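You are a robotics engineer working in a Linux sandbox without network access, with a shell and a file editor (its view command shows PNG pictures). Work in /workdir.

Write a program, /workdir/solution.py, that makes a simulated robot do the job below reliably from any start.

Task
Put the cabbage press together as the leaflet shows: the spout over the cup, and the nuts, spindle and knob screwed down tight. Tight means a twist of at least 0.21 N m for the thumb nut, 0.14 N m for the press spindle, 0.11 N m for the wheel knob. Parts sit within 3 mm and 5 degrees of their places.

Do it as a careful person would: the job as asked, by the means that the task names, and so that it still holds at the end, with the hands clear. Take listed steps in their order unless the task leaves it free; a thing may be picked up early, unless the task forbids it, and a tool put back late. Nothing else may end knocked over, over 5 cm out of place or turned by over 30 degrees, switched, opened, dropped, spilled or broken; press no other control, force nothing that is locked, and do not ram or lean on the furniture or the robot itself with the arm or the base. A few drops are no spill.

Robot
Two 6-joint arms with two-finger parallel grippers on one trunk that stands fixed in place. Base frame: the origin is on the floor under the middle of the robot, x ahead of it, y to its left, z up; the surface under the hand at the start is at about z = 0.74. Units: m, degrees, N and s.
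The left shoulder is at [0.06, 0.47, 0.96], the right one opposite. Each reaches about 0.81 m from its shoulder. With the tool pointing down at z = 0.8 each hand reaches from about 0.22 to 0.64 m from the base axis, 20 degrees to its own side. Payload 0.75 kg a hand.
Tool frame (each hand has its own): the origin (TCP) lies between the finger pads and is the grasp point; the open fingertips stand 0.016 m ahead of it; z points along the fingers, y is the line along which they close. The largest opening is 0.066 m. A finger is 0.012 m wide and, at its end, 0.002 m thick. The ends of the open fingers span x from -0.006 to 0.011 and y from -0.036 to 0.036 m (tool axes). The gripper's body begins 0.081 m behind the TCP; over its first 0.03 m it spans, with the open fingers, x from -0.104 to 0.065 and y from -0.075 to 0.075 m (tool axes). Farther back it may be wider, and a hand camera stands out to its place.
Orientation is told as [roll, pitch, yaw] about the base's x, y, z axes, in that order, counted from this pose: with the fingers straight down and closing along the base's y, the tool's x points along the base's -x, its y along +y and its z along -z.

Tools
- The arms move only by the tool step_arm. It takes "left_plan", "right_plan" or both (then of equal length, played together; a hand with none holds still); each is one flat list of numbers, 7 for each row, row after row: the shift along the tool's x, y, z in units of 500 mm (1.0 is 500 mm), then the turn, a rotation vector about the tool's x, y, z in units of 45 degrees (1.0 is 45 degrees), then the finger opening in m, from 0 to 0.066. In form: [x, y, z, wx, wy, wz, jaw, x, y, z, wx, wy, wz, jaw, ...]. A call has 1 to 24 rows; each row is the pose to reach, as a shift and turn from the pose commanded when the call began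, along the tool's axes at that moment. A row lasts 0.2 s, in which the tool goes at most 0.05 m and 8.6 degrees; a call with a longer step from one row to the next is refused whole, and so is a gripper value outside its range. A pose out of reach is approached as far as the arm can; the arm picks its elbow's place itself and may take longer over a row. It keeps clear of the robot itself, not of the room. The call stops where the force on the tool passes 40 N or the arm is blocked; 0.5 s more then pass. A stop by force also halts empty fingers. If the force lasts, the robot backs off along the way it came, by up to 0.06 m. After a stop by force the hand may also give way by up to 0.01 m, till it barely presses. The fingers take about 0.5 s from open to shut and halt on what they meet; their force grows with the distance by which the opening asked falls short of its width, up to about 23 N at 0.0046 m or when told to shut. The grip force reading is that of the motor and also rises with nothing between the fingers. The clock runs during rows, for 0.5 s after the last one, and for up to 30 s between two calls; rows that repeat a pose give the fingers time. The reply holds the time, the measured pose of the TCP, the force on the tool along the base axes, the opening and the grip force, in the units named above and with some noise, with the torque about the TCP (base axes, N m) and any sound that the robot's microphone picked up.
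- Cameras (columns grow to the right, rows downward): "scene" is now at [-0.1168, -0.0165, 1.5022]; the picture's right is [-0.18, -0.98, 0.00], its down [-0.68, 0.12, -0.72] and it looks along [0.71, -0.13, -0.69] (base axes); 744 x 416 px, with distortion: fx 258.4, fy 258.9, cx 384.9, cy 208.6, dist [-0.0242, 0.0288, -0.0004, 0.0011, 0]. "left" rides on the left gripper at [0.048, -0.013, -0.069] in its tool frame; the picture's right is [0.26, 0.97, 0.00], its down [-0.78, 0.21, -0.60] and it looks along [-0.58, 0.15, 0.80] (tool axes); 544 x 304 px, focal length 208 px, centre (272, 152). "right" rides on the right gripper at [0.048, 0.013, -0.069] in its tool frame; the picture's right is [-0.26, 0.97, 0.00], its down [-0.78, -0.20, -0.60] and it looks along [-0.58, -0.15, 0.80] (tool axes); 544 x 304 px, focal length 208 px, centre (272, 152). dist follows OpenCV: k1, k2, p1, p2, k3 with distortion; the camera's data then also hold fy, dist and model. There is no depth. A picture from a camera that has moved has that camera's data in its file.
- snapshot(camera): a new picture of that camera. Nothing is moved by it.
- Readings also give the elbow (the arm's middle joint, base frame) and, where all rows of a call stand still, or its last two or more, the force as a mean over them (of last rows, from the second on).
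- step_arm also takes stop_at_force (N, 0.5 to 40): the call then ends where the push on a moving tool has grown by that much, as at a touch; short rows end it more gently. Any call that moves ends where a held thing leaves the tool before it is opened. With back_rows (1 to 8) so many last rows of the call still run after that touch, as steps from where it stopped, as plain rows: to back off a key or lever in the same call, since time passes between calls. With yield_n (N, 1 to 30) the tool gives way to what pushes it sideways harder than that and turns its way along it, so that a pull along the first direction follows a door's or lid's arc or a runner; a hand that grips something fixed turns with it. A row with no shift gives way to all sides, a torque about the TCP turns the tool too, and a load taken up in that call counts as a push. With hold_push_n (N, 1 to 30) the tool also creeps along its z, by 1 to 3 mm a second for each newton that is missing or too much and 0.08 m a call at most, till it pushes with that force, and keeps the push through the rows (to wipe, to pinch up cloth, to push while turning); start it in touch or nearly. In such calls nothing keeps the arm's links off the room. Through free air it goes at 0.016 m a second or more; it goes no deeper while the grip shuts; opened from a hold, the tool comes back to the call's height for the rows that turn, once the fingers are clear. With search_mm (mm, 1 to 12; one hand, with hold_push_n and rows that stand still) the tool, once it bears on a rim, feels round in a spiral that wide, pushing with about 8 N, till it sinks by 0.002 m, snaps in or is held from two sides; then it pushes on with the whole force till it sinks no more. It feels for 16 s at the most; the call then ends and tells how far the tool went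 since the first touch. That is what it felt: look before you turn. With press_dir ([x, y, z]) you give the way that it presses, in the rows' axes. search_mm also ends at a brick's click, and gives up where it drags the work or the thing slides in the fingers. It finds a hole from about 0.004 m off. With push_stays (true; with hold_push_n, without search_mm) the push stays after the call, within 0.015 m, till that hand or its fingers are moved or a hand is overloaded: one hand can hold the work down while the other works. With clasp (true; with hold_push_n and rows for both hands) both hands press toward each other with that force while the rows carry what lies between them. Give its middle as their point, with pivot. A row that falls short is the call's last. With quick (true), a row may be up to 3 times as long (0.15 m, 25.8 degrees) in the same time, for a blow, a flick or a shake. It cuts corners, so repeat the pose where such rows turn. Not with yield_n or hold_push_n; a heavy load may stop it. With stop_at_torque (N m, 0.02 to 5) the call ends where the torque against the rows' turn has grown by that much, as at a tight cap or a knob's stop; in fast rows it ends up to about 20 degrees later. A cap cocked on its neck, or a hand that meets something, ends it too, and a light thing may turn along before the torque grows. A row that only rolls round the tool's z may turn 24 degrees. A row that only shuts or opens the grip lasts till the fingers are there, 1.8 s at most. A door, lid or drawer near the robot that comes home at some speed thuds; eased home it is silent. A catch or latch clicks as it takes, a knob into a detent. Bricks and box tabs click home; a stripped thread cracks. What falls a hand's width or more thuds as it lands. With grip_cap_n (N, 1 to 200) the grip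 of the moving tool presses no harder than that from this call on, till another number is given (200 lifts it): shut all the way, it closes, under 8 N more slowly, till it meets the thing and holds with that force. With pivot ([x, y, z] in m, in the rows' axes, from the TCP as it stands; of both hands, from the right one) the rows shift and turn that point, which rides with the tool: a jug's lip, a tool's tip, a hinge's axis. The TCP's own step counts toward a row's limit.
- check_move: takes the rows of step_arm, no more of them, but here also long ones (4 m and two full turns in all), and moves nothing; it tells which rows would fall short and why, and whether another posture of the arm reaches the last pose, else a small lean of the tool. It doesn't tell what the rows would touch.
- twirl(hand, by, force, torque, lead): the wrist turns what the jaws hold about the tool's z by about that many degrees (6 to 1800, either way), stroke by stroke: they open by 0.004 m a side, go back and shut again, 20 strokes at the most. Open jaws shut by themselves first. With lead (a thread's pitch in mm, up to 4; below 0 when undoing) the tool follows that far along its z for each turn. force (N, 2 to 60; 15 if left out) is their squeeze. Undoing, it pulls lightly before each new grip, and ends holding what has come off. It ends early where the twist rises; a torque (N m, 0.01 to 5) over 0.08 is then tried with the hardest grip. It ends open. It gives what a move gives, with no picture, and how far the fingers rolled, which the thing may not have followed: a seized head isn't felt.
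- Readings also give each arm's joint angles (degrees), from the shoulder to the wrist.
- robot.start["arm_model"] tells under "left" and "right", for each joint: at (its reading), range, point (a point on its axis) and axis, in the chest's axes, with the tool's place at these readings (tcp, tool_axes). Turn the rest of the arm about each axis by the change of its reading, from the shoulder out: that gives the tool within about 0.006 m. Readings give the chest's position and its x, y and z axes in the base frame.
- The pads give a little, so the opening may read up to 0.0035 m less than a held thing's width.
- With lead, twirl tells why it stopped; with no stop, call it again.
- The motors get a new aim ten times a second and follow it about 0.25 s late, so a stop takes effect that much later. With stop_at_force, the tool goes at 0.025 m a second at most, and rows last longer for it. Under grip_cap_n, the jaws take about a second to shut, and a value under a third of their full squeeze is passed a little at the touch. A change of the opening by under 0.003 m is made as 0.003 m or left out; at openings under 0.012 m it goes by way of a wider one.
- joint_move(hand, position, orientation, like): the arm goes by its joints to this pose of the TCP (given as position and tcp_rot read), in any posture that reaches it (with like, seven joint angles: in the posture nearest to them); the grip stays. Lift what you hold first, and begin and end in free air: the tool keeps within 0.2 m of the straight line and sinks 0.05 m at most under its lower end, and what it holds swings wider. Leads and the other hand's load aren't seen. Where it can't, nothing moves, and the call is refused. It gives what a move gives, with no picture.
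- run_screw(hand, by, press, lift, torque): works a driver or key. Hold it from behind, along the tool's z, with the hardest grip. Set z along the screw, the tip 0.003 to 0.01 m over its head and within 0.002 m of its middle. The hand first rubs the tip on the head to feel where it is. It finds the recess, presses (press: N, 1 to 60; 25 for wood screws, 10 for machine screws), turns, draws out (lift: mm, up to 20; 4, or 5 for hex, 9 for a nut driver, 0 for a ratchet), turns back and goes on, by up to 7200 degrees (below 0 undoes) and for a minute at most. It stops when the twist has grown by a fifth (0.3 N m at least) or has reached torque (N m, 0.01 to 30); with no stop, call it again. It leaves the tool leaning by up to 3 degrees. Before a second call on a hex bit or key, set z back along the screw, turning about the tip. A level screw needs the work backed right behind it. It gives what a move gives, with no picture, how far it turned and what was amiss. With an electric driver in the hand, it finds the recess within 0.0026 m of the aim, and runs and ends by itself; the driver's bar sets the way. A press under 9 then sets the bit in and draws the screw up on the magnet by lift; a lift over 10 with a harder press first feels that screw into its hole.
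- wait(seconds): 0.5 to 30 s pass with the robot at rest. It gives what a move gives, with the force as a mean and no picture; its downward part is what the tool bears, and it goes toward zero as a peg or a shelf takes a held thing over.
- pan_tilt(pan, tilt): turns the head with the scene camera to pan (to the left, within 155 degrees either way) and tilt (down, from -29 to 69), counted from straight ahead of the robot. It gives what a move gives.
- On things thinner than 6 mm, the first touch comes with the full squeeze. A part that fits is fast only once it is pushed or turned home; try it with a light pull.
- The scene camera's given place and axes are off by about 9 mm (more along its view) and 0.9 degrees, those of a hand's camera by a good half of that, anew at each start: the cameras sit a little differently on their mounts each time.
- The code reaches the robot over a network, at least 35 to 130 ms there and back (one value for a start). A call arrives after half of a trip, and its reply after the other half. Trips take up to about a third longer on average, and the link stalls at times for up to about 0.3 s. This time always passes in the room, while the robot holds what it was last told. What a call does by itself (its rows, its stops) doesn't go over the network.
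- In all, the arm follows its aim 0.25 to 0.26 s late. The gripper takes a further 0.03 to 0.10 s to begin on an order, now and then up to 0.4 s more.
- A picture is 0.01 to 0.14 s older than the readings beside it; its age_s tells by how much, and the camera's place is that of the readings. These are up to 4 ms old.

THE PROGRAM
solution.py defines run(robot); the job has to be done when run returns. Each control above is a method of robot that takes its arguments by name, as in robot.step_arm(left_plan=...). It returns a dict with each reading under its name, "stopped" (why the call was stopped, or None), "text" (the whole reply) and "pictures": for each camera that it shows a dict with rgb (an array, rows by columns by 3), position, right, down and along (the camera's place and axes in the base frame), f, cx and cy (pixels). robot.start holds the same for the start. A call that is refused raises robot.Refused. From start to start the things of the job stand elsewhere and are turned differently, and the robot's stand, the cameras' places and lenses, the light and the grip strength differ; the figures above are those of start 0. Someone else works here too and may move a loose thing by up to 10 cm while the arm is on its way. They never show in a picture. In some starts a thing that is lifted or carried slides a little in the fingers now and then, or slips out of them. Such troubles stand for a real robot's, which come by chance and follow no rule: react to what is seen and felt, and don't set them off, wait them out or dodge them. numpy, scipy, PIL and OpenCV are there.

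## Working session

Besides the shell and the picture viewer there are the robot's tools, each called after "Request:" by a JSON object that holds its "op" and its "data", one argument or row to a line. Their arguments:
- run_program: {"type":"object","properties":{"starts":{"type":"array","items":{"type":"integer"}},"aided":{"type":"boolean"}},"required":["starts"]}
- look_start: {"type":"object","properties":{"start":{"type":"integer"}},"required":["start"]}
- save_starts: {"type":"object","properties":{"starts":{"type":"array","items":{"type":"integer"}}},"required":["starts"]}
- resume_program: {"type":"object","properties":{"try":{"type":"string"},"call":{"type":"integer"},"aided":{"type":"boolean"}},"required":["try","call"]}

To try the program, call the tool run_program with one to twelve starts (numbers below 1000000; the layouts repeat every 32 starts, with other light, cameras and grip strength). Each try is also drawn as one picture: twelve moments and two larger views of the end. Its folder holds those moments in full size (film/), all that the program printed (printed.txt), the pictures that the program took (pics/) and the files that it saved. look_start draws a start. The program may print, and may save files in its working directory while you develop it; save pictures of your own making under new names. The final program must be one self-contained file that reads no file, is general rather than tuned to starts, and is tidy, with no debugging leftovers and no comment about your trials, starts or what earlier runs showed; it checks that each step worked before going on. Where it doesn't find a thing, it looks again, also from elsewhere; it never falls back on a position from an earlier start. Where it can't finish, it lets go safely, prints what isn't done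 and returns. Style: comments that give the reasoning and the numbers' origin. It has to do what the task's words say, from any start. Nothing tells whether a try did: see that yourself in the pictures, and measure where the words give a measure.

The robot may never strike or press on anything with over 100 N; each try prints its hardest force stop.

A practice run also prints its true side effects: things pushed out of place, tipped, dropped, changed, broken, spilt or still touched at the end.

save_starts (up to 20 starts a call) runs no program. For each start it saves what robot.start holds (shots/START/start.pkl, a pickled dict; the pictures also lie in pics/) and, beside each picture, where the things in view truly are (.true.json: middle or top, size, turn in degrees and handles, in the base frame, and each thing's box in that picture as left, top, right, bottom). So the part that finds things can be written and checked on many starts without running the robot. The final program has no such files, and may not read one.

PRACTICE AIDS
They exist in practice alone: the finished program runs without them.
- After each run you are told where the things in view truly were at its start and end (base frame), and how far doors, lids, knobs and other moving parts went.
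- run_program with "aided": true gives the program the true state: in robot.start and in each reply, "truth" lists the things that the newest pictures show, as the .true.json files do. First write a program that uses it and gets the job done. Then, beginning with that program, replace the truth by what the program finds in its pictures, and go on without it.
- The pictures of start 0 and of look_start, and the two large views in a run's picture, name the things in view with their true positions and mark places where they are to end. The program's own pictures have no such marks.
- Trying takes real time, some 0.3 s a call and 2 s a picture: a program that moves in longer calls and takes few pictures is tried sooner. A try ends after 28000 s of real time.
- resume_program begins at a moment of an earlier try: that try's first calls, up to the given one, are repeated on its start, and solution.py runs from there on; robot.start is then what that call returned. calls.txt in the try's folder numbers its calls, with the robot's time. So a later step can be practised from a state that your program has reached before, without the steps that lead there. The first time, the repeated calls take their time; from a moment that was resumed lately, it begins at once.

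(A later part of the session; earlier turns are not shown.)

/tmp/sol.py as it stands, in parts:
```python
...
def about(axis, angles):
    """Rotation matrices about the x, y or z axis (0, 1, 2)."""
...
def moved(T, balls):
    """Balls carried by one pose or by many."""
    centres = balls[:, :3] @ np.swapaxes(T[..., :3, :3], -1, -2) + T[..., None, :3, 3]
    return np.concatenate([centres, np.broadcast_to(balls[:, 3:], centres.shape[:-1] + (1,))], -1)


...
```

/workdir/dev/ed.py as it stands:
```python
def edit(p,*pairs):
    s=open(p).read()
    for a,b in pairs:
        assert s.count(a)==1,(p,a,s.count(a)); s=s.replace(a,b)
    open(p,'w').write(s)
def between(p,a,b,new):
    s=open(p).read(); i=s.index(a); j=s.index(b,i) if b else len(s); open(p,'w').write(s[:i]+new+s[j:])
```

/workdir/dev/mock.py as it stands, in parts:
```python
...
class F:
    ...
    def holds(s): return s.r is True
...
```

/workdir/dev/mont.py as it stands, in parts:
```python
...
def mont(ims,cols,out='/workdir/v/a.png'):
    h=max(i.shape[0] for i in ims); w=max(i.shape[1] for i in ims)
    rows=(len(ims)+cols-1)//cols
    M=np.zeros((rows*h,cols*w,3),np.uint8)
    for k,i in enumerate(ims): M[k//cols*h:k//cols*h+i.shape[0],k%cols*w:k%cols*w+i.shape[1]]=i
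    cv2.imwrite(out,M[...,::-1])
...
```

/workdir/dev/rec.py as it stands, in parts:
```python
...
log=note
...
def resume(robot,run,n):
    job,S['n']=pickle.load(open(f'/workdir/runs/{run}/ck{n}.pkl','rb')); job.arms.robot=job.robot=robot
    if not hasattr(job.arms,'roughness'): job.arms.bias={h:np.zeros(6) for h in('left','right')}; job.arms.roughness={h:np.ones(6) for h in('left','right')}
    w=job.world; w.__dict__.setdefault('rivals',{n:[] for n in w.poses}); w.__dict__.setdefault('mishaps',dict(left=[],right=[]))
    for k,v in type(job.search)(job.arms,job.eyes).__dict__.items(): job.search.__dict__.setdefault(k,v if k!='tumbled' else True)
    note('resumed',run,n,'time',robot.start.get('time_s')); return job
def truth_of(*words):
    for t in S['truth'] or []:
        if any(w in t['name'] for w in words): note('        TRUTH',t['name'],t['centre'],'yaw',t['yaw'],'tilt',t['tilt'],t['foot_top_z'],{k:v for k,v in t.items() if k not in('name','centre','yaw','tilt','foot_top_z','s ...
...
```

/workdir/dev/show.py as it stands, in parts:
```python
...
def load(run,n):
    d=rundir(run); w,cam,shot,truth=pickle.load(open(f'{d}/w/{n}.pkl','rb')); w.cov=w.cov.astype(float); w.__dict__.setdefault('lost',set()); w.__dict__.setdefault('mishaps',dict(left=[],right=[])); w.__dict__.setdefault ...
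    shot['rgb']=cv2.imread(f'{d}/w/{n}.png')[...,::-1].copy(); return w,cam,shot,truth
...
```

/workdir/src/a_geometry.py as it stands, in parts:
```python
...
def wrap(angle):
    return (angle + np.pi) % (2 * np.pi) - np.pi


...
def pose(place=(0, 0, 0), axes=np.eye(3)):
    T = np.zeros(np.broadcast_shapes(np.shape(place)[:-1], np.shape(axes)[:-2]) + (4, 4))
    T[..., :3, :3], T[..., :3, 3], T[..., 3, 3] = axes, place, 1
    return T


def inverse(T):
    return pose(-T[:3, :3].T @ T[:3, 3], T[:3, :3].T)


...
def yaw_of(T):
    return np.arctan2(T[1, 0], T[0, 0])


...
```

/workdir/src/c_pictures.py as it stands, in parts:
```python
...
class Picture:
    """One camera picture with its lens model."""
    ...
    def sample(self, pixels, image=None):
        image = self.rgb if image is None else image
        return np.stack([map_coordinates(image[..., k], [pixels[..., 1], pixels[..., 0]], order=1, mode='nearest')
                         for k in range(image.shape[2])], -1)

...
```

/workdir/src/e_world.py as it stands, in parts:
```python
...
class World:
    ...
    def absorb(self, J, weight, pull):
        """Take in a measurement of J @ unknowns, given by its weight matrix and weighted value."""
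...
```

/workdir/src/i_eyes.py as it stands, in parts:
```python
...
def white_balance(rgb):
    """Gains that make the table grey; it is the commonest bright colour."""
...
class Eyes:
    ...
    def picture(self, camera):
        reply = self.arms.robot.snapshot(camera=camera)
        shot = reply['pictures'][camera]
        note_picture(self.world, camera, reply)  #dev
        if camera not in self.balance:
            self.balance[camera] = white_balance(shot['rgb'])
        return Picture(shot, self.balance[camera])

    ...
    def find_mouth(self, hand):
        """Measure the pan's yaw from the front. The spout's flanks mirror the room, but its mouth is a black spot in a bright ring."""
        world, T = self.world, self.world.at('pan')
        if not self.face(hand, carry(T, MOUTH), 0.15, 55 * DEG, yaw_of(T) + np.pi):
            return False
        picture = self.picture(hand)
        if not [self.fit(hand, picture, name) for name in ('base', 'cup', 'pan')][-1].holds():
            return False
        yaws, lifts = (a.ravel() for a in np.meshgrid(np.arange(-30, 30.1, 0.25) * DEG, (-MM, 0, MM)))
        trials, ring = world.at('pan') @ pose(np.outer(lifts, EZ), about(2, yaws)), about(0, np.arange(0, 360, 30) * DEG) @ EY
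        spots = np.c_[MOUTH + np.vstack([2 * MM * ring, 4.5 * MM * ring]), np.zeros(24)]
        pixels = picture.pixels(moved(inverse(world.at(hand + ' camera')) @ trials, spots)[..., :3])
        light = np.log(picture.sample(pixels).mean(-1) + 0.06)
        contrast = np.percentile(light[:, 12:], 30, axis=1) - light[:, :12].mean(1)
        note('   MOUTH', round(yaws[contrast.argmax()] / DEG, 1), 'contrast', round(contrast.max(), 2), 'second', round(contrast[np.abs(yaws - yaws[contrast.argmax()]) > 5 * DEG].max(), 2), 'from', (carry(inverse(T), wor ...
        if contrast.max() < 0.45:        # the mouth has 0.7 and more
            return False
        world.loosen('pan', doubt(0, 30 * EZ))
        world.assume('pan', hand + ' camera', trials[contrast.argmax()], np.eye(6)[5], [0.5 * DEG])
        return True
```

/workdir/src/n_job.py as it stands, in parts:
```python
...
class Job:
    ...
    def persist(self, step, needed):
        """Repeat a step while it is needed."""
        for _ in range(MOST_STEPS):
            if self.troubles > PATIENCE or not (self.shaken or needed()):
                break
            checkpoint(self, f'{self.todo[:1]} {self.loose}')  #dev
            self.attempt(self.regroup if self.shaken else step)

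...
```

View /workdir/v/a.png

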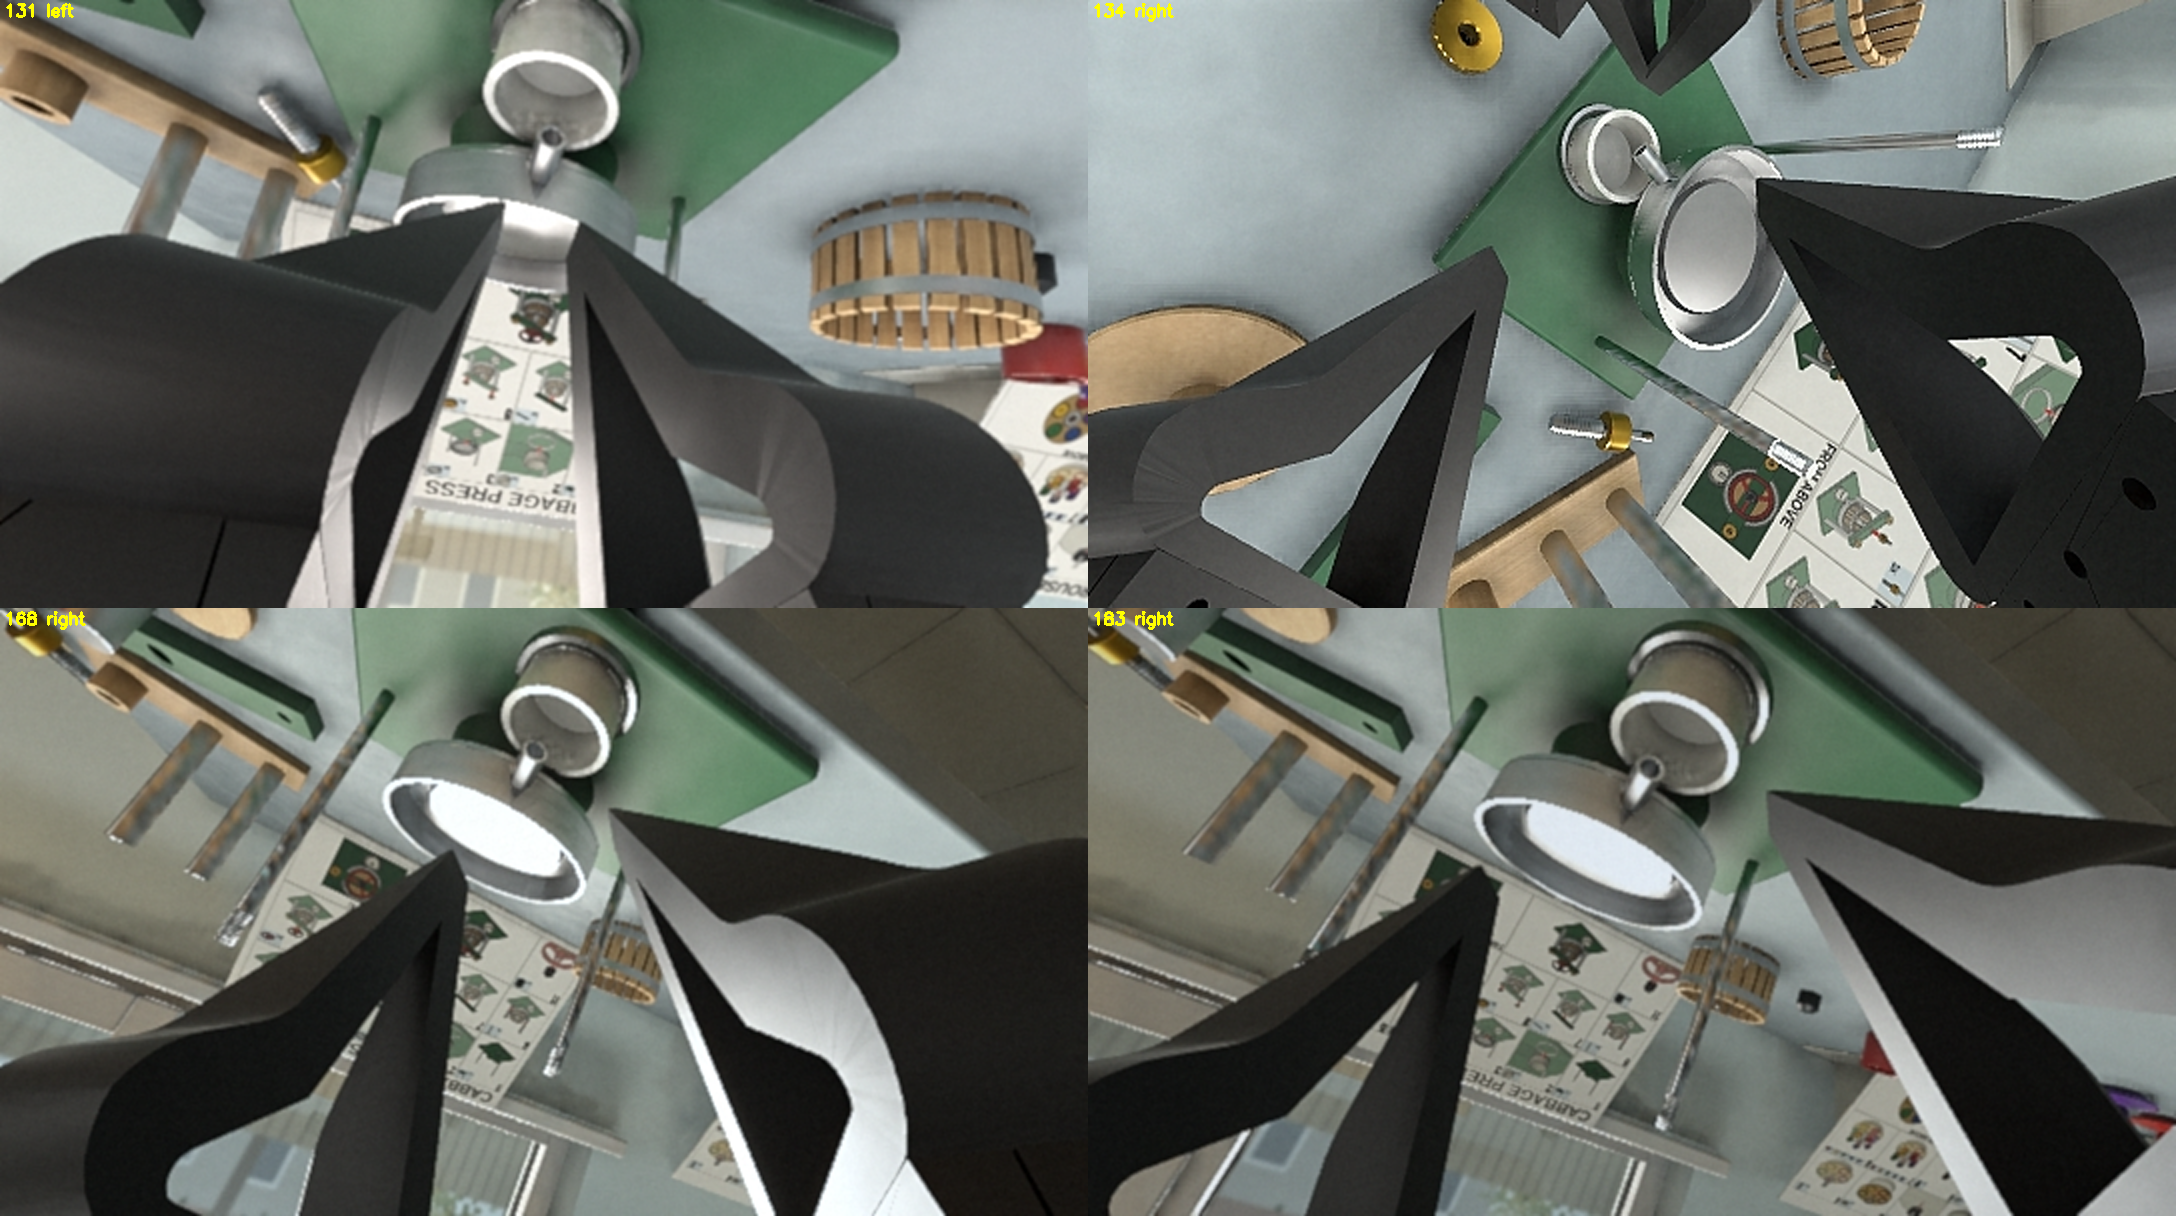

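```bash
cd /workdir/dev; export OMP_NUM_THREADS=1 OPENBLAS_NUM_THREADS=1; cat show.py | cut -c1-220; grep -n "def note_picture" -A8 rec.py | cut -c1-220; cat /tmp/m11.txt | tail -5 | cut -c1-400
```

```text
"""show.py RUN N [N...] : draws the model (as the filter had it before the picture, or after fits with -f) over pictures"""
import sys,glob; sys.path[:0]=['/workdir/dev','/workdir/src']
from rec import *
from i_eyes import *
from mont import mont,up
def rundir(r): return sorted(glob.glob(f'/workdir/runs/{r}*'))[0]
def load(run,n):
    d=rundir(run); w,cam,shot,truth=pickle.load(open(f'{d}/w/{n}.pkl','rb')); w.cov=w.cov.astype(float); w.__dict__.setdefault('lost',set()); w.__dict__.setdefault('mishaps',dict(left=[],right=[])); w.__dict__.setdefault
    shot['rgb']=cv2.imread(f'{d}/w/{n}.png')[...,::-1].copy(); return w,cam,shot,truth
def overlay(w,cam,shot,s=2,names=None,im=None):
    pic=Picture(shot); im=up(shot['rgb'],s) if im is None else im
    for n in names if names is not None else w.parts()+list(HANDS):
        e=Edges(pic,w.at(cam+' camera'),w.solids(n),w.scenery(cam+' camera',n),4)
        for u in e.at: cv2.circle(im,tuple(((u+0.5)*s-0.5).round().astype(int)),1,(255,0,255) if n not in HANDS else (0,255,255),-1)
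    return im
if __name__=='__main__':
    a=[x for x in sys.argv[1:] if not x.startswith('-')]; ims=[]; s=1.5 if len(a)>3 else 2
    for n in a[1:]:
        w,cam,shot,_=load(a[0],n)
        im=up(shot['rgb'],s) if '-r' in sys.argv or cam+' camera' not in w.poses else overlay(w,cam,shot,s)
        cv2.putText(im,f'{n} {cam}',(4,16),0,.55,(255,255,0),2); ims.append(im)
    mont(ims,min(2,len(ims)))
22:def note_picture(world,camera,reply):
23-    S['n']+=1; S['truth']=reply.get('truth'); shot=reply['pictures'][camera]
24-    if not S['stdout']:
25-        import cv2
26-        w=copy.copy(world); w.cov=w.cov.astype(np.float32); os.makedirs('w',exist_ok=True)
27-        pickle.dump((w,camera,{k:v for k,v in shot.items() if k!='rgb'},S['truth']),open(f"w/{S['n']}.pkl",'wb'))
28-        cv2.imwrite(f"w/{S['n']}.png",shot['rgb'][...,::-1])
29-    note(f"      #{S['n']} picture {camera}")
30-def note_fit(fit,found):
```

```bash
cd /workdir/dev; export OMP_NUM_THREADS=1 OPENBLAS_NUM_THREADS=1; cat > mouth2.py <<'E'
import sys,glob,re; sys.path[:0]=['/workdir/dev','/workdir/src']
from show import *
import types
S['stdout']=True
import rec; 
ims=[]
for d in sorted(glob.glob('/workdir/runs/06[0-9]_*')):
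    L=open(d+'/log.txt').read().split('\n')
    for k,l in enumerate(L):
        m=re.match(r'\s+#(\d+) picture',l)
        if m: n=m.group(1)
        if 'MOUTH' not in l: continue
        w,hand,shot,truth=load(d.split('/')[-1],n); picture=Picture(shot,white_balance(shot['rgb']))
        for name in ('base','cup','pan'):
            f=Fit(w,hand+' camera',picture,name).run()
            if f.holds(): f.absorb()
        out=''
        for lifts_,ri,ro,pc in (((-1,0,1),2,4.5,30),(np.arange(-2,2.1,.5),2,4.5,30),(np.arange(-2,2.1,.5),1.5,4.3,30),(np.arange(-2,2.1,.5),1.5,4.3,15)):
            yaws,lifts=(a.ravel() for a in np.meshgrid(np.arange(-30,30.1,.25)*DEG,np.array(lifts_)*MM))
            trials,ring=w.at('pan')@pose(np.outer(lifts,EZ),about(2,yaws)),about(0,np.arange(0,360,30)*DEG)@EY
            spots=np.c_[MOUTH+np.vstack([ri*MM*ring,ro*MM*ring]),np.zeros(24)]
            pixels=picture.pixels(moved(inverse(w.at(hand+' camera'))@trials,spots)[...,:3])
            light=np.log(picture.sample(pixels).mean(-1)+0.06)
            c=np.percentile(light[:,12:],pc,axis=1)-light[:,:12].mean(1); b=c.argmax(); far=np.abs(yaws-yaws[b])>5*DEG
            out+=f' | {yaws[b]/DEG:5.1f} {lifts[b]/MM:4.1f} {c[b]:.2f} {c[far].max():.2f}'
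        ty=[t['yaw'] for t in truth or [] if 'pan' in t['name']]
        print(d[-12:],n,out,'| truth',round(wrap(np.radians(ty[0]-90)-yaw_of(w.at('pan')))/DEG,1) if ty else '')
        u=pixels[b].mean(0).round().astype(int); ims.append(cv2.resize(shot['rgb'][max(u[1]-20,0):u[1]+20,u[0]-20:u[0]+20],(200,200),interpolation=cv2.INTER_CUBIC))
mont(ims,7)
E
python3 mouth2.py; tail -5 /tmp/m11.txt | cut -c1-600
```

```text
060_start217 136  |   7.3  1.0 0.85 0.28 |   7.3  0.5 0.87 0.36 |   7.3  0.5 0.89 0.48 |   7.3  1.0 0.79 0.23 | truth 7.7
060_start217 149  |   0.0  1.0 0.93 0.09 |   0.0  0.5 0.95 0.16 |   0.2  0.5 0.99 0.15 |   0.0  0.5 0.87 0.11 | truth -0.9
060_start217 162  |   0.0  1.0 0.78 0.12 |   0.0  1.5 0.94 0.12 |   0.0  1.5 0.89 0.16 |  -0.2  1.5 0.68 0.12 | truth 0.4
062_start228 135  |   6.5  1.0 0.80 0.05 |   6.5  1.0 0.80 0.29 |   6.8  1.0 0.67 0.21 |   6.0  0.5 0.64 0.04 | truth 6.5
062_start228 148  |   0.0  1.0 0.61 0.10 |   0.2  0.5 0.64 0.12 |   0.2  0.5 0.59 0.12 |   0.2  0.5 0.58 0.07 | truth -0.1
062_start229 169  |  -0.5  1.0 0.78 0.26 |  -0.5  1.0 0.78 0.38 |  -0.8  1.0 0.82 0.33 |  -0.5  0.5 0.78 0.09 | truth -0.7
062_start230 132  |  -2.2  1.0 0.84 0.09 |  -2.2  1.0 0.84 0.10 |  -2.0  0.5 0.83 0.11 |  -2.0  0.5 0.77 0.05 | truth -2.1
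062_start231 122  |  -0.5  0.0 1.01 0.08 |  -0.5  0.0 1.01 0.09 |  -1.5  0.0 1.03 0.11 |  -0.5 -0.5 0.77 0.07 | truth -1.4
062_start232 131  |   1.8  1.0 0.43 0.08 |   1.5  0.5 0.47 0.14 |   2.2  0.5 0.47 0.10 |   2.0  0.5 0.44 0.06 | truth 1.6
062_start232 134  |   3.0  1.0 0.38 0.22 |   3.2  2.0 0.73 0.22 |   3.0  2.0 0.99 0.28 |   3.0  2.0 0.94 0.15 | truth 1.6
062_start232 149  |   2.0  1.0 0.61 0.11 |   2.0  1.0 0.61 0.12 |   2.0  1.0 0.56 0.10 |   2.0  1.0 0.50 0.06 | truth 2.1
062_start233 168  |   3.7  1.0 0.36 0.34 |   3.7  0.5 0.37 0.35 | -30.0 -1.5 0.40 0.35 |   3.5  0.5 0.28 0.14 | truth 3.3
062_start233 183  |  -4.8  1.0 0.55 0.48 |  -4.8  1.0 0.55 0.48 |  -4.8  1.0 0.52 0.48 |  -5.0  1.0 0.45 0.13 | truth -4.7
062_start233 198  |   0.2  1.0 0.98 0.28 |   0.2  0.5 0.99 0.28 |   0.0  0.5 0.91 0.29 |   0.2  0.0 0.78 0.14 | truth 0.6
062_start233 213  |   0.0  0.0 0.71 0.24 |   0.2  0.5 0.72 0.25 |   0.2  0.5 0.63 0.28 |   0.0  0.5 0.57 0.14 | truth 0.5
062_start234 191  |   0.0  1.0 0.73 0.31 |   0.0  0.5 0.82 0.81 |  -6.8  2.0 0.86 0.70 |   0.0  0.5 0.59 0.43 | truth 0.4
062_start235 122  |  -0.5  0.0 1.18 0.20 |  -0.2  0.5 1.21 0.20 |  -1.0  0.0 1.22 0.22 |   0.0 -0.5 1.06 0.12 | truth -0.6
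062_start236 166  |   1.8  1.0 0.54 0.19 |   1.8  1.0 0.54 0.19 |   1.5  1.5 0.52 0.20 |   1.8  0.0 0.48 0.08 | truth 0.4
062_start237 150  |  -1.8  1.0 1.50 0.11 |  -1.8  1.5 1.60 0.11 |  -1.8  1.5 1.91 0.15 |  -1.8  1.5 1.71 0.07 | truth -1.0
062_start238 365  |   0.0  1.0 0.93 0.03 |   0.0  1.0 0.93 0.12 |   0.0  1.0 0.85 0.17 |  -0.2  0.5 0.78 0.13 | truth -0.5
062_start239 112  |  -1.5  1.0 0.69 0.10 |  -1.5  1.0 0.69 0.12 |  -1.5  1.0 0.64 0.15 |  -1.2  0.5 0.53 0.05 | truth -1.1
```

View /workdir/v/a.png

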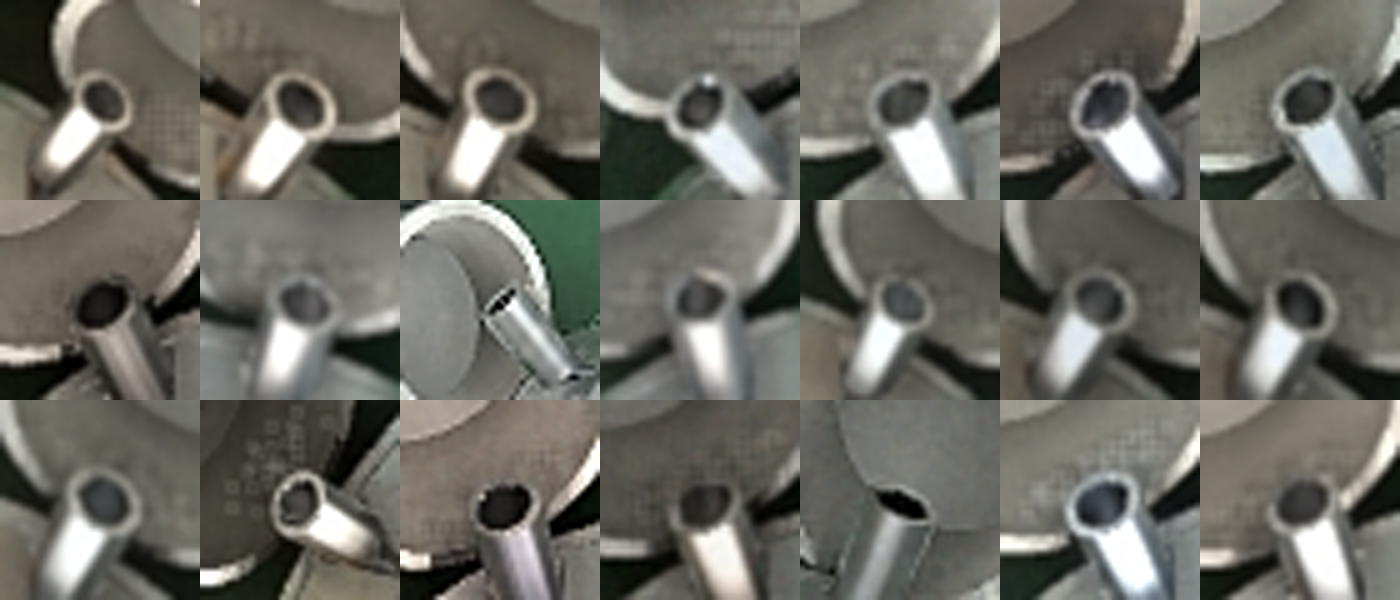

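```bash
cd /workdir/dev; export OMP_NUM_THREADS=1 OPENBLAS_NUM_THREADS=1; cat > /tmp/e.py <<'E'
from ed import *
edit('/workdir/src/i_eyes.py',('(-MM, 0, MM)))','np.arange(-1, 2.1, 0.5) * MM))'),('[2 * MM * ring, 4.5 * MM * ring]','[1.5 * MM * ring, 4.3 * MM * ring]'),
 ('np.percentile(light[:, 12:], 30, axis=1)','np.percentile(light[:, 12:], 15, axis=1)'),
 ('''        if contrast.max() < 0.45:        # the mouth has 0.7 and more''','''        if contrast.max() < 0.25:        # the mouth has 0.3 in a blurred picture and 1 in a sharp one; other spots have about 0.1'''))
E
python3 -c "import sys; sys.path.insert(0,'.'); exec(open('/tmp/e.py').read())"; cat /tmp/m11.txt | cut -c1-900; pgrep -f mock.py
cat > ../solution.py <<'E'
import sys; sys.path[:0]=['/workdir/dev','/workdir/src']
from rec import *
from n_job import *
def run(robot):
    job=resume(robot,'062_start233',809)
    home=job.bench.home
    def back():
        job.troubles=0
        job.persist(job.take_back, job.away); truth_of('base'); print('at', job.world.at('base')[:3,3].round(3), round(yaw_of(job.world.at('base'))/DEG,1),'goal',job.bench.home[:3,3].round(3))
    back()
    for p in ((0.45,0.10),(0.55,0.14),(0.40,-0.04),(0.54,0.11),(0.46,-0.12)):
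        job.bench.home=pose((*p,TABLE),home[:3,:3]); back()
E
```

```text
15144
```

Request:
{"op": "resume_program", "data": {
  "try": "062_start233",
  "call": 809,
  "aided": true
}}

```text
start 233: the program ran to its end; ended at 2109 s after 410 calls; force stops 10, the hardest at 46 N; side effects: cp base was pushed out of place; picture: runs/063_start233/film.png
truly, at the start (base frame, m): juice cup middle [0.435, 0.124, 0.753], turned -89.0 degrees; juice pan middle [0.48, 0.301, 0.755], turned -71.0 degrees; slatted press basket middle [0.654, 0.167, 0.771], turned 55.0 degrees; press plunger middle [0.465, -0.248, 0.772], turned 174.0 degrees; column sleeve middle [0.669, -0.238, 0.812], turned -107.0 degrees; column sleeve middle [0.652, -0.29, 0.812], turned -107.0 degrees; cross beam middle [0.555, -0.285, 0.748], turned -85.0 degrees; hand wheel middle [0.419, -0.382, 0.747], turned -138.0 degrees; thumb nut middle [0.421, -0.098, 0.747], turned -84.0 degrees; thumb nut middle [0.42, -0.04, 0.747], turned 30.0 degrees; press spindle middle [0.649, -0.415, 0.754], turned -68.0 degrees; wheel knob middle [0.656, 0.277, 0.751], turned 77.0 degrees; press base middle [0.569, -0.04, 0.823], turned -90.0 degrees; peg board middle [0.651, -0.295, 0.758], turned -107.0 degrees
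truly, at the end (base frame, m): juice cup middle [0.343, -0.046, 0.765], turned -106.0 degrees; juice pan middle [0.412, -0.044, 0.794], turned -103.0 degrees; slatted press basket middle [0.421, -0.046, 0.82], turned 28.0 degrees; press plunger middle [0.423, -0.045, 0.827], turned -169.0 degrees; column sleeve middle [0.421, 0.038, 0.814], turned -130.0 degrees; column sleeve middle [0.42, -0.131, 0.814], turned -60.0 degrees; cross beam middle [0.42, -0.046, 0.882], turned -90.0 degrees; hand wheel middle [0.419, -0.045, 0.923], turned -161.0 degrees; thumb nut middle [0.419, -0.131, 0.898], turned 73.0 degrees; thumb nut middle [0.419, 0.039, 0.898], turned -161.0 degrees; press spindle middle [0.42, -0.046, 0.901], turned 0.0 degrees; wheel knob middle [0.419, -0.046, 0.942], turned 122.0 degrees; press base middle [0.395, -0.046, 0.822], turned -90.0 degrees; peg board middle [0.65, -0.295, 0.758], turned -107.0 degrees; press leaflet middle [0.87, -0.022, 0.873], turned -93.0 degrees; red dip pot middle [0.67, 0.42, 0.762], turned -90.0 degrees
Trouble: sliding the press: stopped in row 6 (left hand): the arm was blocked; the commanded pose is now the measured one.
Trouble: sliding the press: stopped in row 7 (left hand): the arm was blocked; the commanded pose is now the measured one.
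at [ 0.591 -0.052  0.74 ] 1.7 goal [ 0.595 -0.042  0.74 ]
at [0.456 0.086 0.74 ] -5.4 goal [0.45 0.1  0.74]
at [0.54 0.13 0.74] -2.2 goal [0.55 0.14 0.74]
at [ 0.401 -0.033  0.74 ] 5.1 goal [ 0.4  -0.04  0.74]
Trouble: sliding the press: stopped in row 2 (right hand): the force on the tool passed its limit at 40 N (the readings are from after the stop); the commanded pose is now the measured one.
Trouble: sliding the press: stopped in row 4 (right hand): the force on the tool passed its limit at 40 N (the readings are from after the stop); the commanded pose is now the measured one.
Trouble: sliding the press: stopped in row 4 (right hand): the force on the tool passed its limit at 45 N (the readings are from after the stop); the commanded pose is now the measured one.
Trouble: sliding the press: stopped in row 4 (right hand): the force on the tool passed its limit at 44 N (the readings are from after the stop); the commanded pose is now the measured one.
Trouble: sliding the press: stopped in row 4 (right hand): the force on the tool passed its limit at 46 N (the readings are from after the stop); the commanded pose is now the measured one.
at [ 0.413 -0.022  0.74 ] 5.6 goal [0.54 0.11 0.74]
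Trouble: sliding the press: stopped in row 5 (left hand): the force on the tool passed its limit at 42 N (the readings are from after the stop); the commanded pose is now the measured one.
Trouble: sliding the press: stopped in row 4 (left hand): the force on the tool passed its limit at 40 N (the readings are from after the stop); the commanded pose is now the measured one.
Trouble: sliding the press: stopped in row 4 (left hand): the force on the tool passed its limit at 40 N (the readings are from after the stop); the commanded pose is now the measured one.
Trouble: sliding the press: stopped in row 5 (left hand): the force on the tool passed its limit at 45 N (the readings are from after the stop); the commanded pose is now the measured one.
Trouble: sliding the press: stopped in row 5 (left hand): the force on the tool passed its limit at 42 N (the readings are from after the stop); the commanded pose is now the measured one.
at [ 0.421 -0.055  0.74 ] -0.1 goal [ 0.46 -0.12  0.74]
```

```bash
cd /workdir; cat /tmp/m11.txt | cut -c1-900; grep "ACTION\|SLID\|TROUBLE" runs/063_start233/log.txt | cut -c1-170
```

```text
Trouble: the press turns instead of sliding.
Trouble: the press turns instead of sliding.
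Trouble: the press turns instead of sliding.
All parts are in and screwed down.
11 cup:l0.2 pan:l0.2 bat:l0.1 plr:l0.6 ~nut:l1.1 ~nut:r1.8 ~bem:r0.6 >>(0.46,0.02) >>(0.40,0.04) >>(0.40,0.04) >>(0.40,0.04) slt:r0.8 slt:r2.7 bem:r0.6 nut:l0.0 nut:r0.2 spe:r2.7 whl:r0.8 knb:l0.5 >>(0.54,0.11) | done t=985 gap=-4@t=229 cpu=93 [(0.15, -3, 37), (0.15, 6, 37)]
ACTION slide base [ 0.588 -0.049  0.74 ] t 0.0
   SLID 0 7 [[-0.0, 0.3], [-0.2, -0.4]] [[11.0, 0.0, 6.0], [8.0, 16.0, 6.0]]
   SLID 1 7 [[8.2, 9.0], [-4.3, 1.4]] [[11.0, 0.0, 6.0], [8.0, 16.0, 6.0]]
   SLID 2 7 [[16.4, 16.2], [-8.3, 5.8]] [[13.0, 0.0, 6.0], [7.0, 18.0, 6.0]]
   SLID 3 7 [[27.1, 25.0], [-4.6, 13.8]] [[15.0, 2.0, 6.0], [5.0, 20.0, 6.0]]
TROUBLE sliding the press: stopped in row 6 (left hand): the arm was blocked; the commanded pose is now the measured one
ACTION slide base [ 0.588 -0.049  0.74 ] t 1425.1
   SLID 0 5 [[-0.1, 0.5], [0.1, -0.6]] [[11.0, 2.0, 6.0], [7.0, 16.0, 6.0]]
   SLID 1 5 [[8.5, 8.3], [-2.8, 2.9]] [[11.0, 2.0, 6.0], [7.0, 16.0, 6.0]]
   SLID 2 5 [[14.6, 14.3], [-4.2, 6.0]] [[13.0, 2.0, 6.0], [7.0, 18.0, 6.0]]
   SLID 3 5 [[12.3, 14.3], [-3.8, 0.4]] [[15.0, 4.0, 6.0], [6.0, 20.0, 6.0]]
TROUBLE sliding the press: stopped in row 7 (left hand): the arm was blocked; the commanded pose is now the measured one
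ACTION slide base [ 0.588 -0.049  0.74 ] t 1479.6
   SLID 0 3 [[-0.1, 0.3], [-0.3, -0.7]] [[11.0, 3.0, 6.0], [7.0, 15.0, 6.0]]
   SLID 1 3 [[9.2, 9.1], [-1.3, -1.1]] [[11.0, 3.0, 6.0], [7.0, 15.0, 6.0]]
   SLID 2 3 [[12.5, 13.9], [-4.3, 2.7]] [[12.0, 3.0, 6.0], [7.0, 17.0, 6.0]]
   SLID 3 3 [[10.9, 13.6], [-5.2, 3.2]] [[14.0, 5.0, 6.0], [6.0, 19.0, 6.0]]
   SLID 4 3 [[2.6, 3.8], [-8.0, -6.0]] [[14.0, 5.0, 6.0], [6.0, 19.0, 6.0]]
ACTION slide base [0.457 0.093 0.74 ] t 1514.1
   SLID 0 8 [[0.7, 0.4], [0.9, -0.1]] [[-7.0, 14.0, 6.0], [-10.0, 4.0, 6.0]]
   SLID 1 8 [[1.0, 3.5], [-1.1, 2.4]] [[-7.0, 14.0, 6.0], [-10.0, 4.0, 6.0]]
   SLID 2 8 [[1.6, 4.9], [-2.4, 3.3]] [[-7.0, 15.0, 6.0], [-11.0, 5.0, 6.0]]
   SLID 3 8 [[1.4, 3.9], [-1.8, 2.5]] [[-6.0, 17.0, 6.0], [-11.0, 5.0, 6.0]]
   SLID 4 8 [[1.2, 2.1], [-0.1, 0.4]] [[-6.0, 17.0, 6.0], [-12.0, 5.0, 6.0]]
   SLID 5 8 [[-1.1, 1.7], [2.2, -0.3]] [[-6.0, 19.0, 6.0], [-12.0, 5.0, 6.0]]
   SLID 6 8 [[-4.3, 0.4], [5.1, -2.0]] [[-6.0, 19.0, 6.0], [-11.0, 5.0, 6.0]]
   SLID 7 8 [[-3.9, -1.4], [10.2, -4.5]] [[-7.0, 18.0, 6.0], [-10.0, 6.0, 6.0]]
   SLID 8 8 [[-3.6, -0.7], [10.4, -3.6]] [[-8.0, 15.0, 6.0], [-8.0, 7.0, 6.0]]
   SLID 9 8 [[-3.4, -1.0], [10.7, -3.9]] [[-8.0, 15.0, 6.0], [-8.0, 7.0, 6.0]]
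   SLID 10 8 [[-3.5, -1.1], [10.5, -4.0]] [[-8.0, 15.0, 6.0], [-8.0, 7.0, 6.0]]
ACTION slide base [0.541 0.135 0.74 ] t 1546.9
   SLID 0 4 [[-1.7, 0.1], [-0.6, -0.6]] [[12.0, 4.0, 6.0], [10.0, 8.0, 6.0]]
   SLID 1 4 [[-2.7, -0.1], [3.9, -2.3]] [[12.0, 4.0, 6.0], [10.0, 8.0, 6.0]]
   SLID 2 4 [[-0.4, 2.0], [6.5, -5.0]] [[12.0, 5.0, 6.0], [11.0, 7.0, 6.0]]
   SLID 3 4 [[-0.7, 4.2], [5.5, -4.8]] [[12.0, 5.0, 6.0], [12.0, 7.0, 6.0]]
   SLID 4 4 [[-0.6, 5.1], [3.2, -4.8]] [[12.0, 6.0, 6.0], [13.0, 6.0, 6.0]]
ACTION slide base [ 0.406 -0.032  0.74 ] t 1570.7
   SLID 0 9 [[0.7, -0.0], [0.5, 0.6]] [[-10.0, -7.0, 6.0], [-6.0, -13.0, 6.0]]
   SLID 1 9 [[-0.7, -2.2], [2.2, -1.6]] [[-10.0, -7.0, 6.0], [-6.0, -13.0, 6.0]]
   SLID 2 9 [[-2.1, -3.0], [2.6, -2.5]] [[-10.0, -6.0, 6.0], [-6.0, -14.0, 6.0]]
   SLID 3 9 [[-1.9, -2.7], [3.5, -2.3]] [[-11.0, -7.0, 6.0], [-5.0, -15.0, 6.0]]
   SLID 4 9 [[-0.6, -1.0], [2.9, -0.8]] [[-11.0, -7.0, 6.0], [-4.0, -15.0, 6.0]]
   SLID 5 9 [[3.1, 1.8], [1.7, -0.8]] [[-11.0, -6.0, 6.0], [-4.0, -16.0, 6.0]]
   SLID 6 9 [[6.3, 3.9], [1.3, -0.5]] [[-10.0, -6.0, 6.0], [-3.0, -16.0, 6.0]]
   SLID 7 9 [[7.7, 3.8], [1.1, -1.1]] [[-9.0, -7.0, 6.0], [-3.0, -15.0, 6.0]]
   SLID 8 9 [[9.0, 4.0], [1.1, -1.9]] [[-8.0, -7.0, 6.0], [-3.0, -15.0, 6.0]]
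   SLID 9 9 [[14.4, 7.0], [0.1, 0.3]] [[-6.0, -8.0, 6.0], [-3.0, -14.0, 6.0]]
   SLID 10 9 [[14.7, 7.3], [0.1, 0.3]] [[-6.0, -8.0, 6.0], [-3.0, -14.0, 6.0]]
   SLID 11 9 [[14.1, 7.4], [-1.0, 0.0]] [[-6.0, -8.0, 6.0], [-3.0, -14.0, 6.0]]
ACTION slide base [0.533 0.103 0.74 ] t 1610.1
   SLID 0 8 [[-0.1, 0.3], [-0.1, -0.4]] [[11.0, 5.0, 6.0], [7.0, 13.0, 6.0]]
   SLID 1 8 [[6.4, 8.6], [3.2, 5.4]] [[11.0, 5.0, 6.0], [7.0, 13.0, 6.0]]
   SLID 2 8 [[24.2, 25.5], [18.7, 22.5]] [[12.0, 6.0, 6.0], [8.0, 14.0, 6.0]]
TROUBLE sliding the press: stopped in row 2 (right hand): the force on the tool passed its limit at 40 N (the readings are from after the stop); the commanded pose is now
ACTION slide base [0.533 0.103 0.74 ] t 1660.2
   SLID 0 8 [[0.0, 0.4], [-0.1, -0.3]] [[11.0, 5.0, 6.0], [7.0, 13.0, 6.0]]
   SLID 1 8 [[16.3, 16.0], [13.8, 13.1]] [[11.0, 5.0, 6.0], [7.0, 13.0, 6.0]]
TROUBLE sliding the press: stopped in row 4 (right hand): the force on the tool passed its limit at 40 N (the readings are from after the stop); the commanded pose is now
ACTION slide base [0.533 0.103 0.74 ] t 1713.5
   SLID 0 8 [[-0.1, 0.3], [-0.2, -0.5]] [[11.0, 5.0, 6.0], [7.0, 13.0, 6.0]]
   SLID 1 8 [[16.1, 15.8], [13.5, 12.3]] [[11.0, 5.0, 6.0], [7.0, 13.0, 6.0]]
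TROUBLE sliding the press: stopped in row 4 (right hand): the force on the tool passed its limit at 45 N (the readings are from after the stop); the commanded pose is now
ACTION slide base [0.533 0.103 0.74 ] t 1765.8
   SLID 0 8 [[-0.1, 0.4], [-0.2, -0.4]] [[11.0, 5.0, 6.0], [7.0, 13.0, 6.0]]
   SLID 1 8 [[16.3, 16.1], [13.6, 12.5]] [[11.0, 5.0, 6.0], [7.0, 13.0, 6.0]]
TROUBLE sliding the press: stopped in row 4 (right hand): the force on the tool passed its limit at 44 N (the readings are from after the stop); the commanded pose is now
ACTION slide base [0.533 0.103 0.74 ] t 1819.5
   SLID 0 8 [[-0.2, 0.3], [-0.3, -0.3]] [[11.0, 5.0, 6.0], [7.0, 13.0, 6.0]]
   SLID 1 8 [[15.5, 15.3], [13.6, 11.3]] [[11.0, 5.0, 6.0], [7.0, 13.0, 6.0]]
TROUBLE sliding the press: stopped in row 4 (right hand): the force on the tool passed its limit at 46 N (the readings are from after the stop); the commanded pose is now
ACTION slide base [ 0.456 -0.111  0.74 ] t 1871.6
   SLID 0 4 [[0.3, 0.4], [-0.1, 0.5]] [[3.0, -14.0, 6.0], [8.0, -8.0, 6.0]]
   SLID 1 4 [[2.8, 2.2], [8.1, -8.7]] [[3.0, -14.0, 6.0], [8.0, -8.0, 6.0]]
   SLID 2 4 [[8.6, -13.9], [17.0, -25.7]] [[4.0, -15.0, 6.0], [9.0, -9.0, 6.0]]
TROUBLE sliding the press: stopped in row 5 (left hand): the force on the tool passed its limit at 42 N (the readings are from after the stop); the commanded pose is now 
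ACTION slide base [ 0.456 -0.111  0.74 ] t 1926.1
   SLID 0 4 [[0.3, 0.4], [-0.1, 0.6]] [[3.0, -14.0, 6.0], [8.0, -8.0, 6.0]]
   SLID 1 4 [[8.8, -3.7], [8.4, -15.2]] [[3.0, -14.0, 6.0], [8.0, -8.0, 6.0]]
TROUBLE sliding the press: stopped in row 4 (left hand): the force on the tool passed its limit at 40 N (the readings are from after the stop); the commanded pose is now 
ACTION slide base [ 0.456 -0.111  0.74 ] t 1977.2
   SLID 0 4 [[0.6, 0.8], [-0.1, 0.4]] [[3.0, -14.0, 6.0], [8.0, -8.0, 6.0]]
   SLID 1 4 [[8.6, -3.1], [8.6, -15.2]] [[3.0, -14.0, 6.0], [8.0, -8.0, 6.0]]
TROUBLE sliding the press: stopped in row 4 (left hand): the force on the tool passed its limit at 40 N (the readings are from after the stop); the commanded pose is now 
ACTION slide base [ 0.455 -0.111  0.74 ] t 2028.6
   SLID 0 3 [[-0.3, 0.5], [-0.1, 0.4]] [[4.0, -14.0, 6.0], [8.0, -8.0, 6.0]]
   SLID 1 3 [[11.3, -9.1], [11.5, -20.0]] [[4.0, -13.0, 6.0], [8.0, -9.0, 6.0]]
TROUBLE sliding the press: stopped in row 5 (left hand): the force on the tool passed its limit at 45 N (the readings are from after the stop); the commanded pose is now 
ACTION slide base [ 0.455 -0.111  0.74 ] t 2079.8
   SLID 0 3 [[0.2, 0.2], [-0.1, 0.4]] [[4.0, -14.0, 6.0], [8.0, -8.0, 6.0]]
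   SLID 1 3 [[11.8, -6.5], [11.5, -19.6]] [[4.0, -14.0, 6.0], [8.0, -8.0, 6.0]]
TROUBLE sliding the press: stopped in row 5 (left hand): the force on the tool passed its limit at 42 N (the readings are from after the stop); the commanded pose is now 
```

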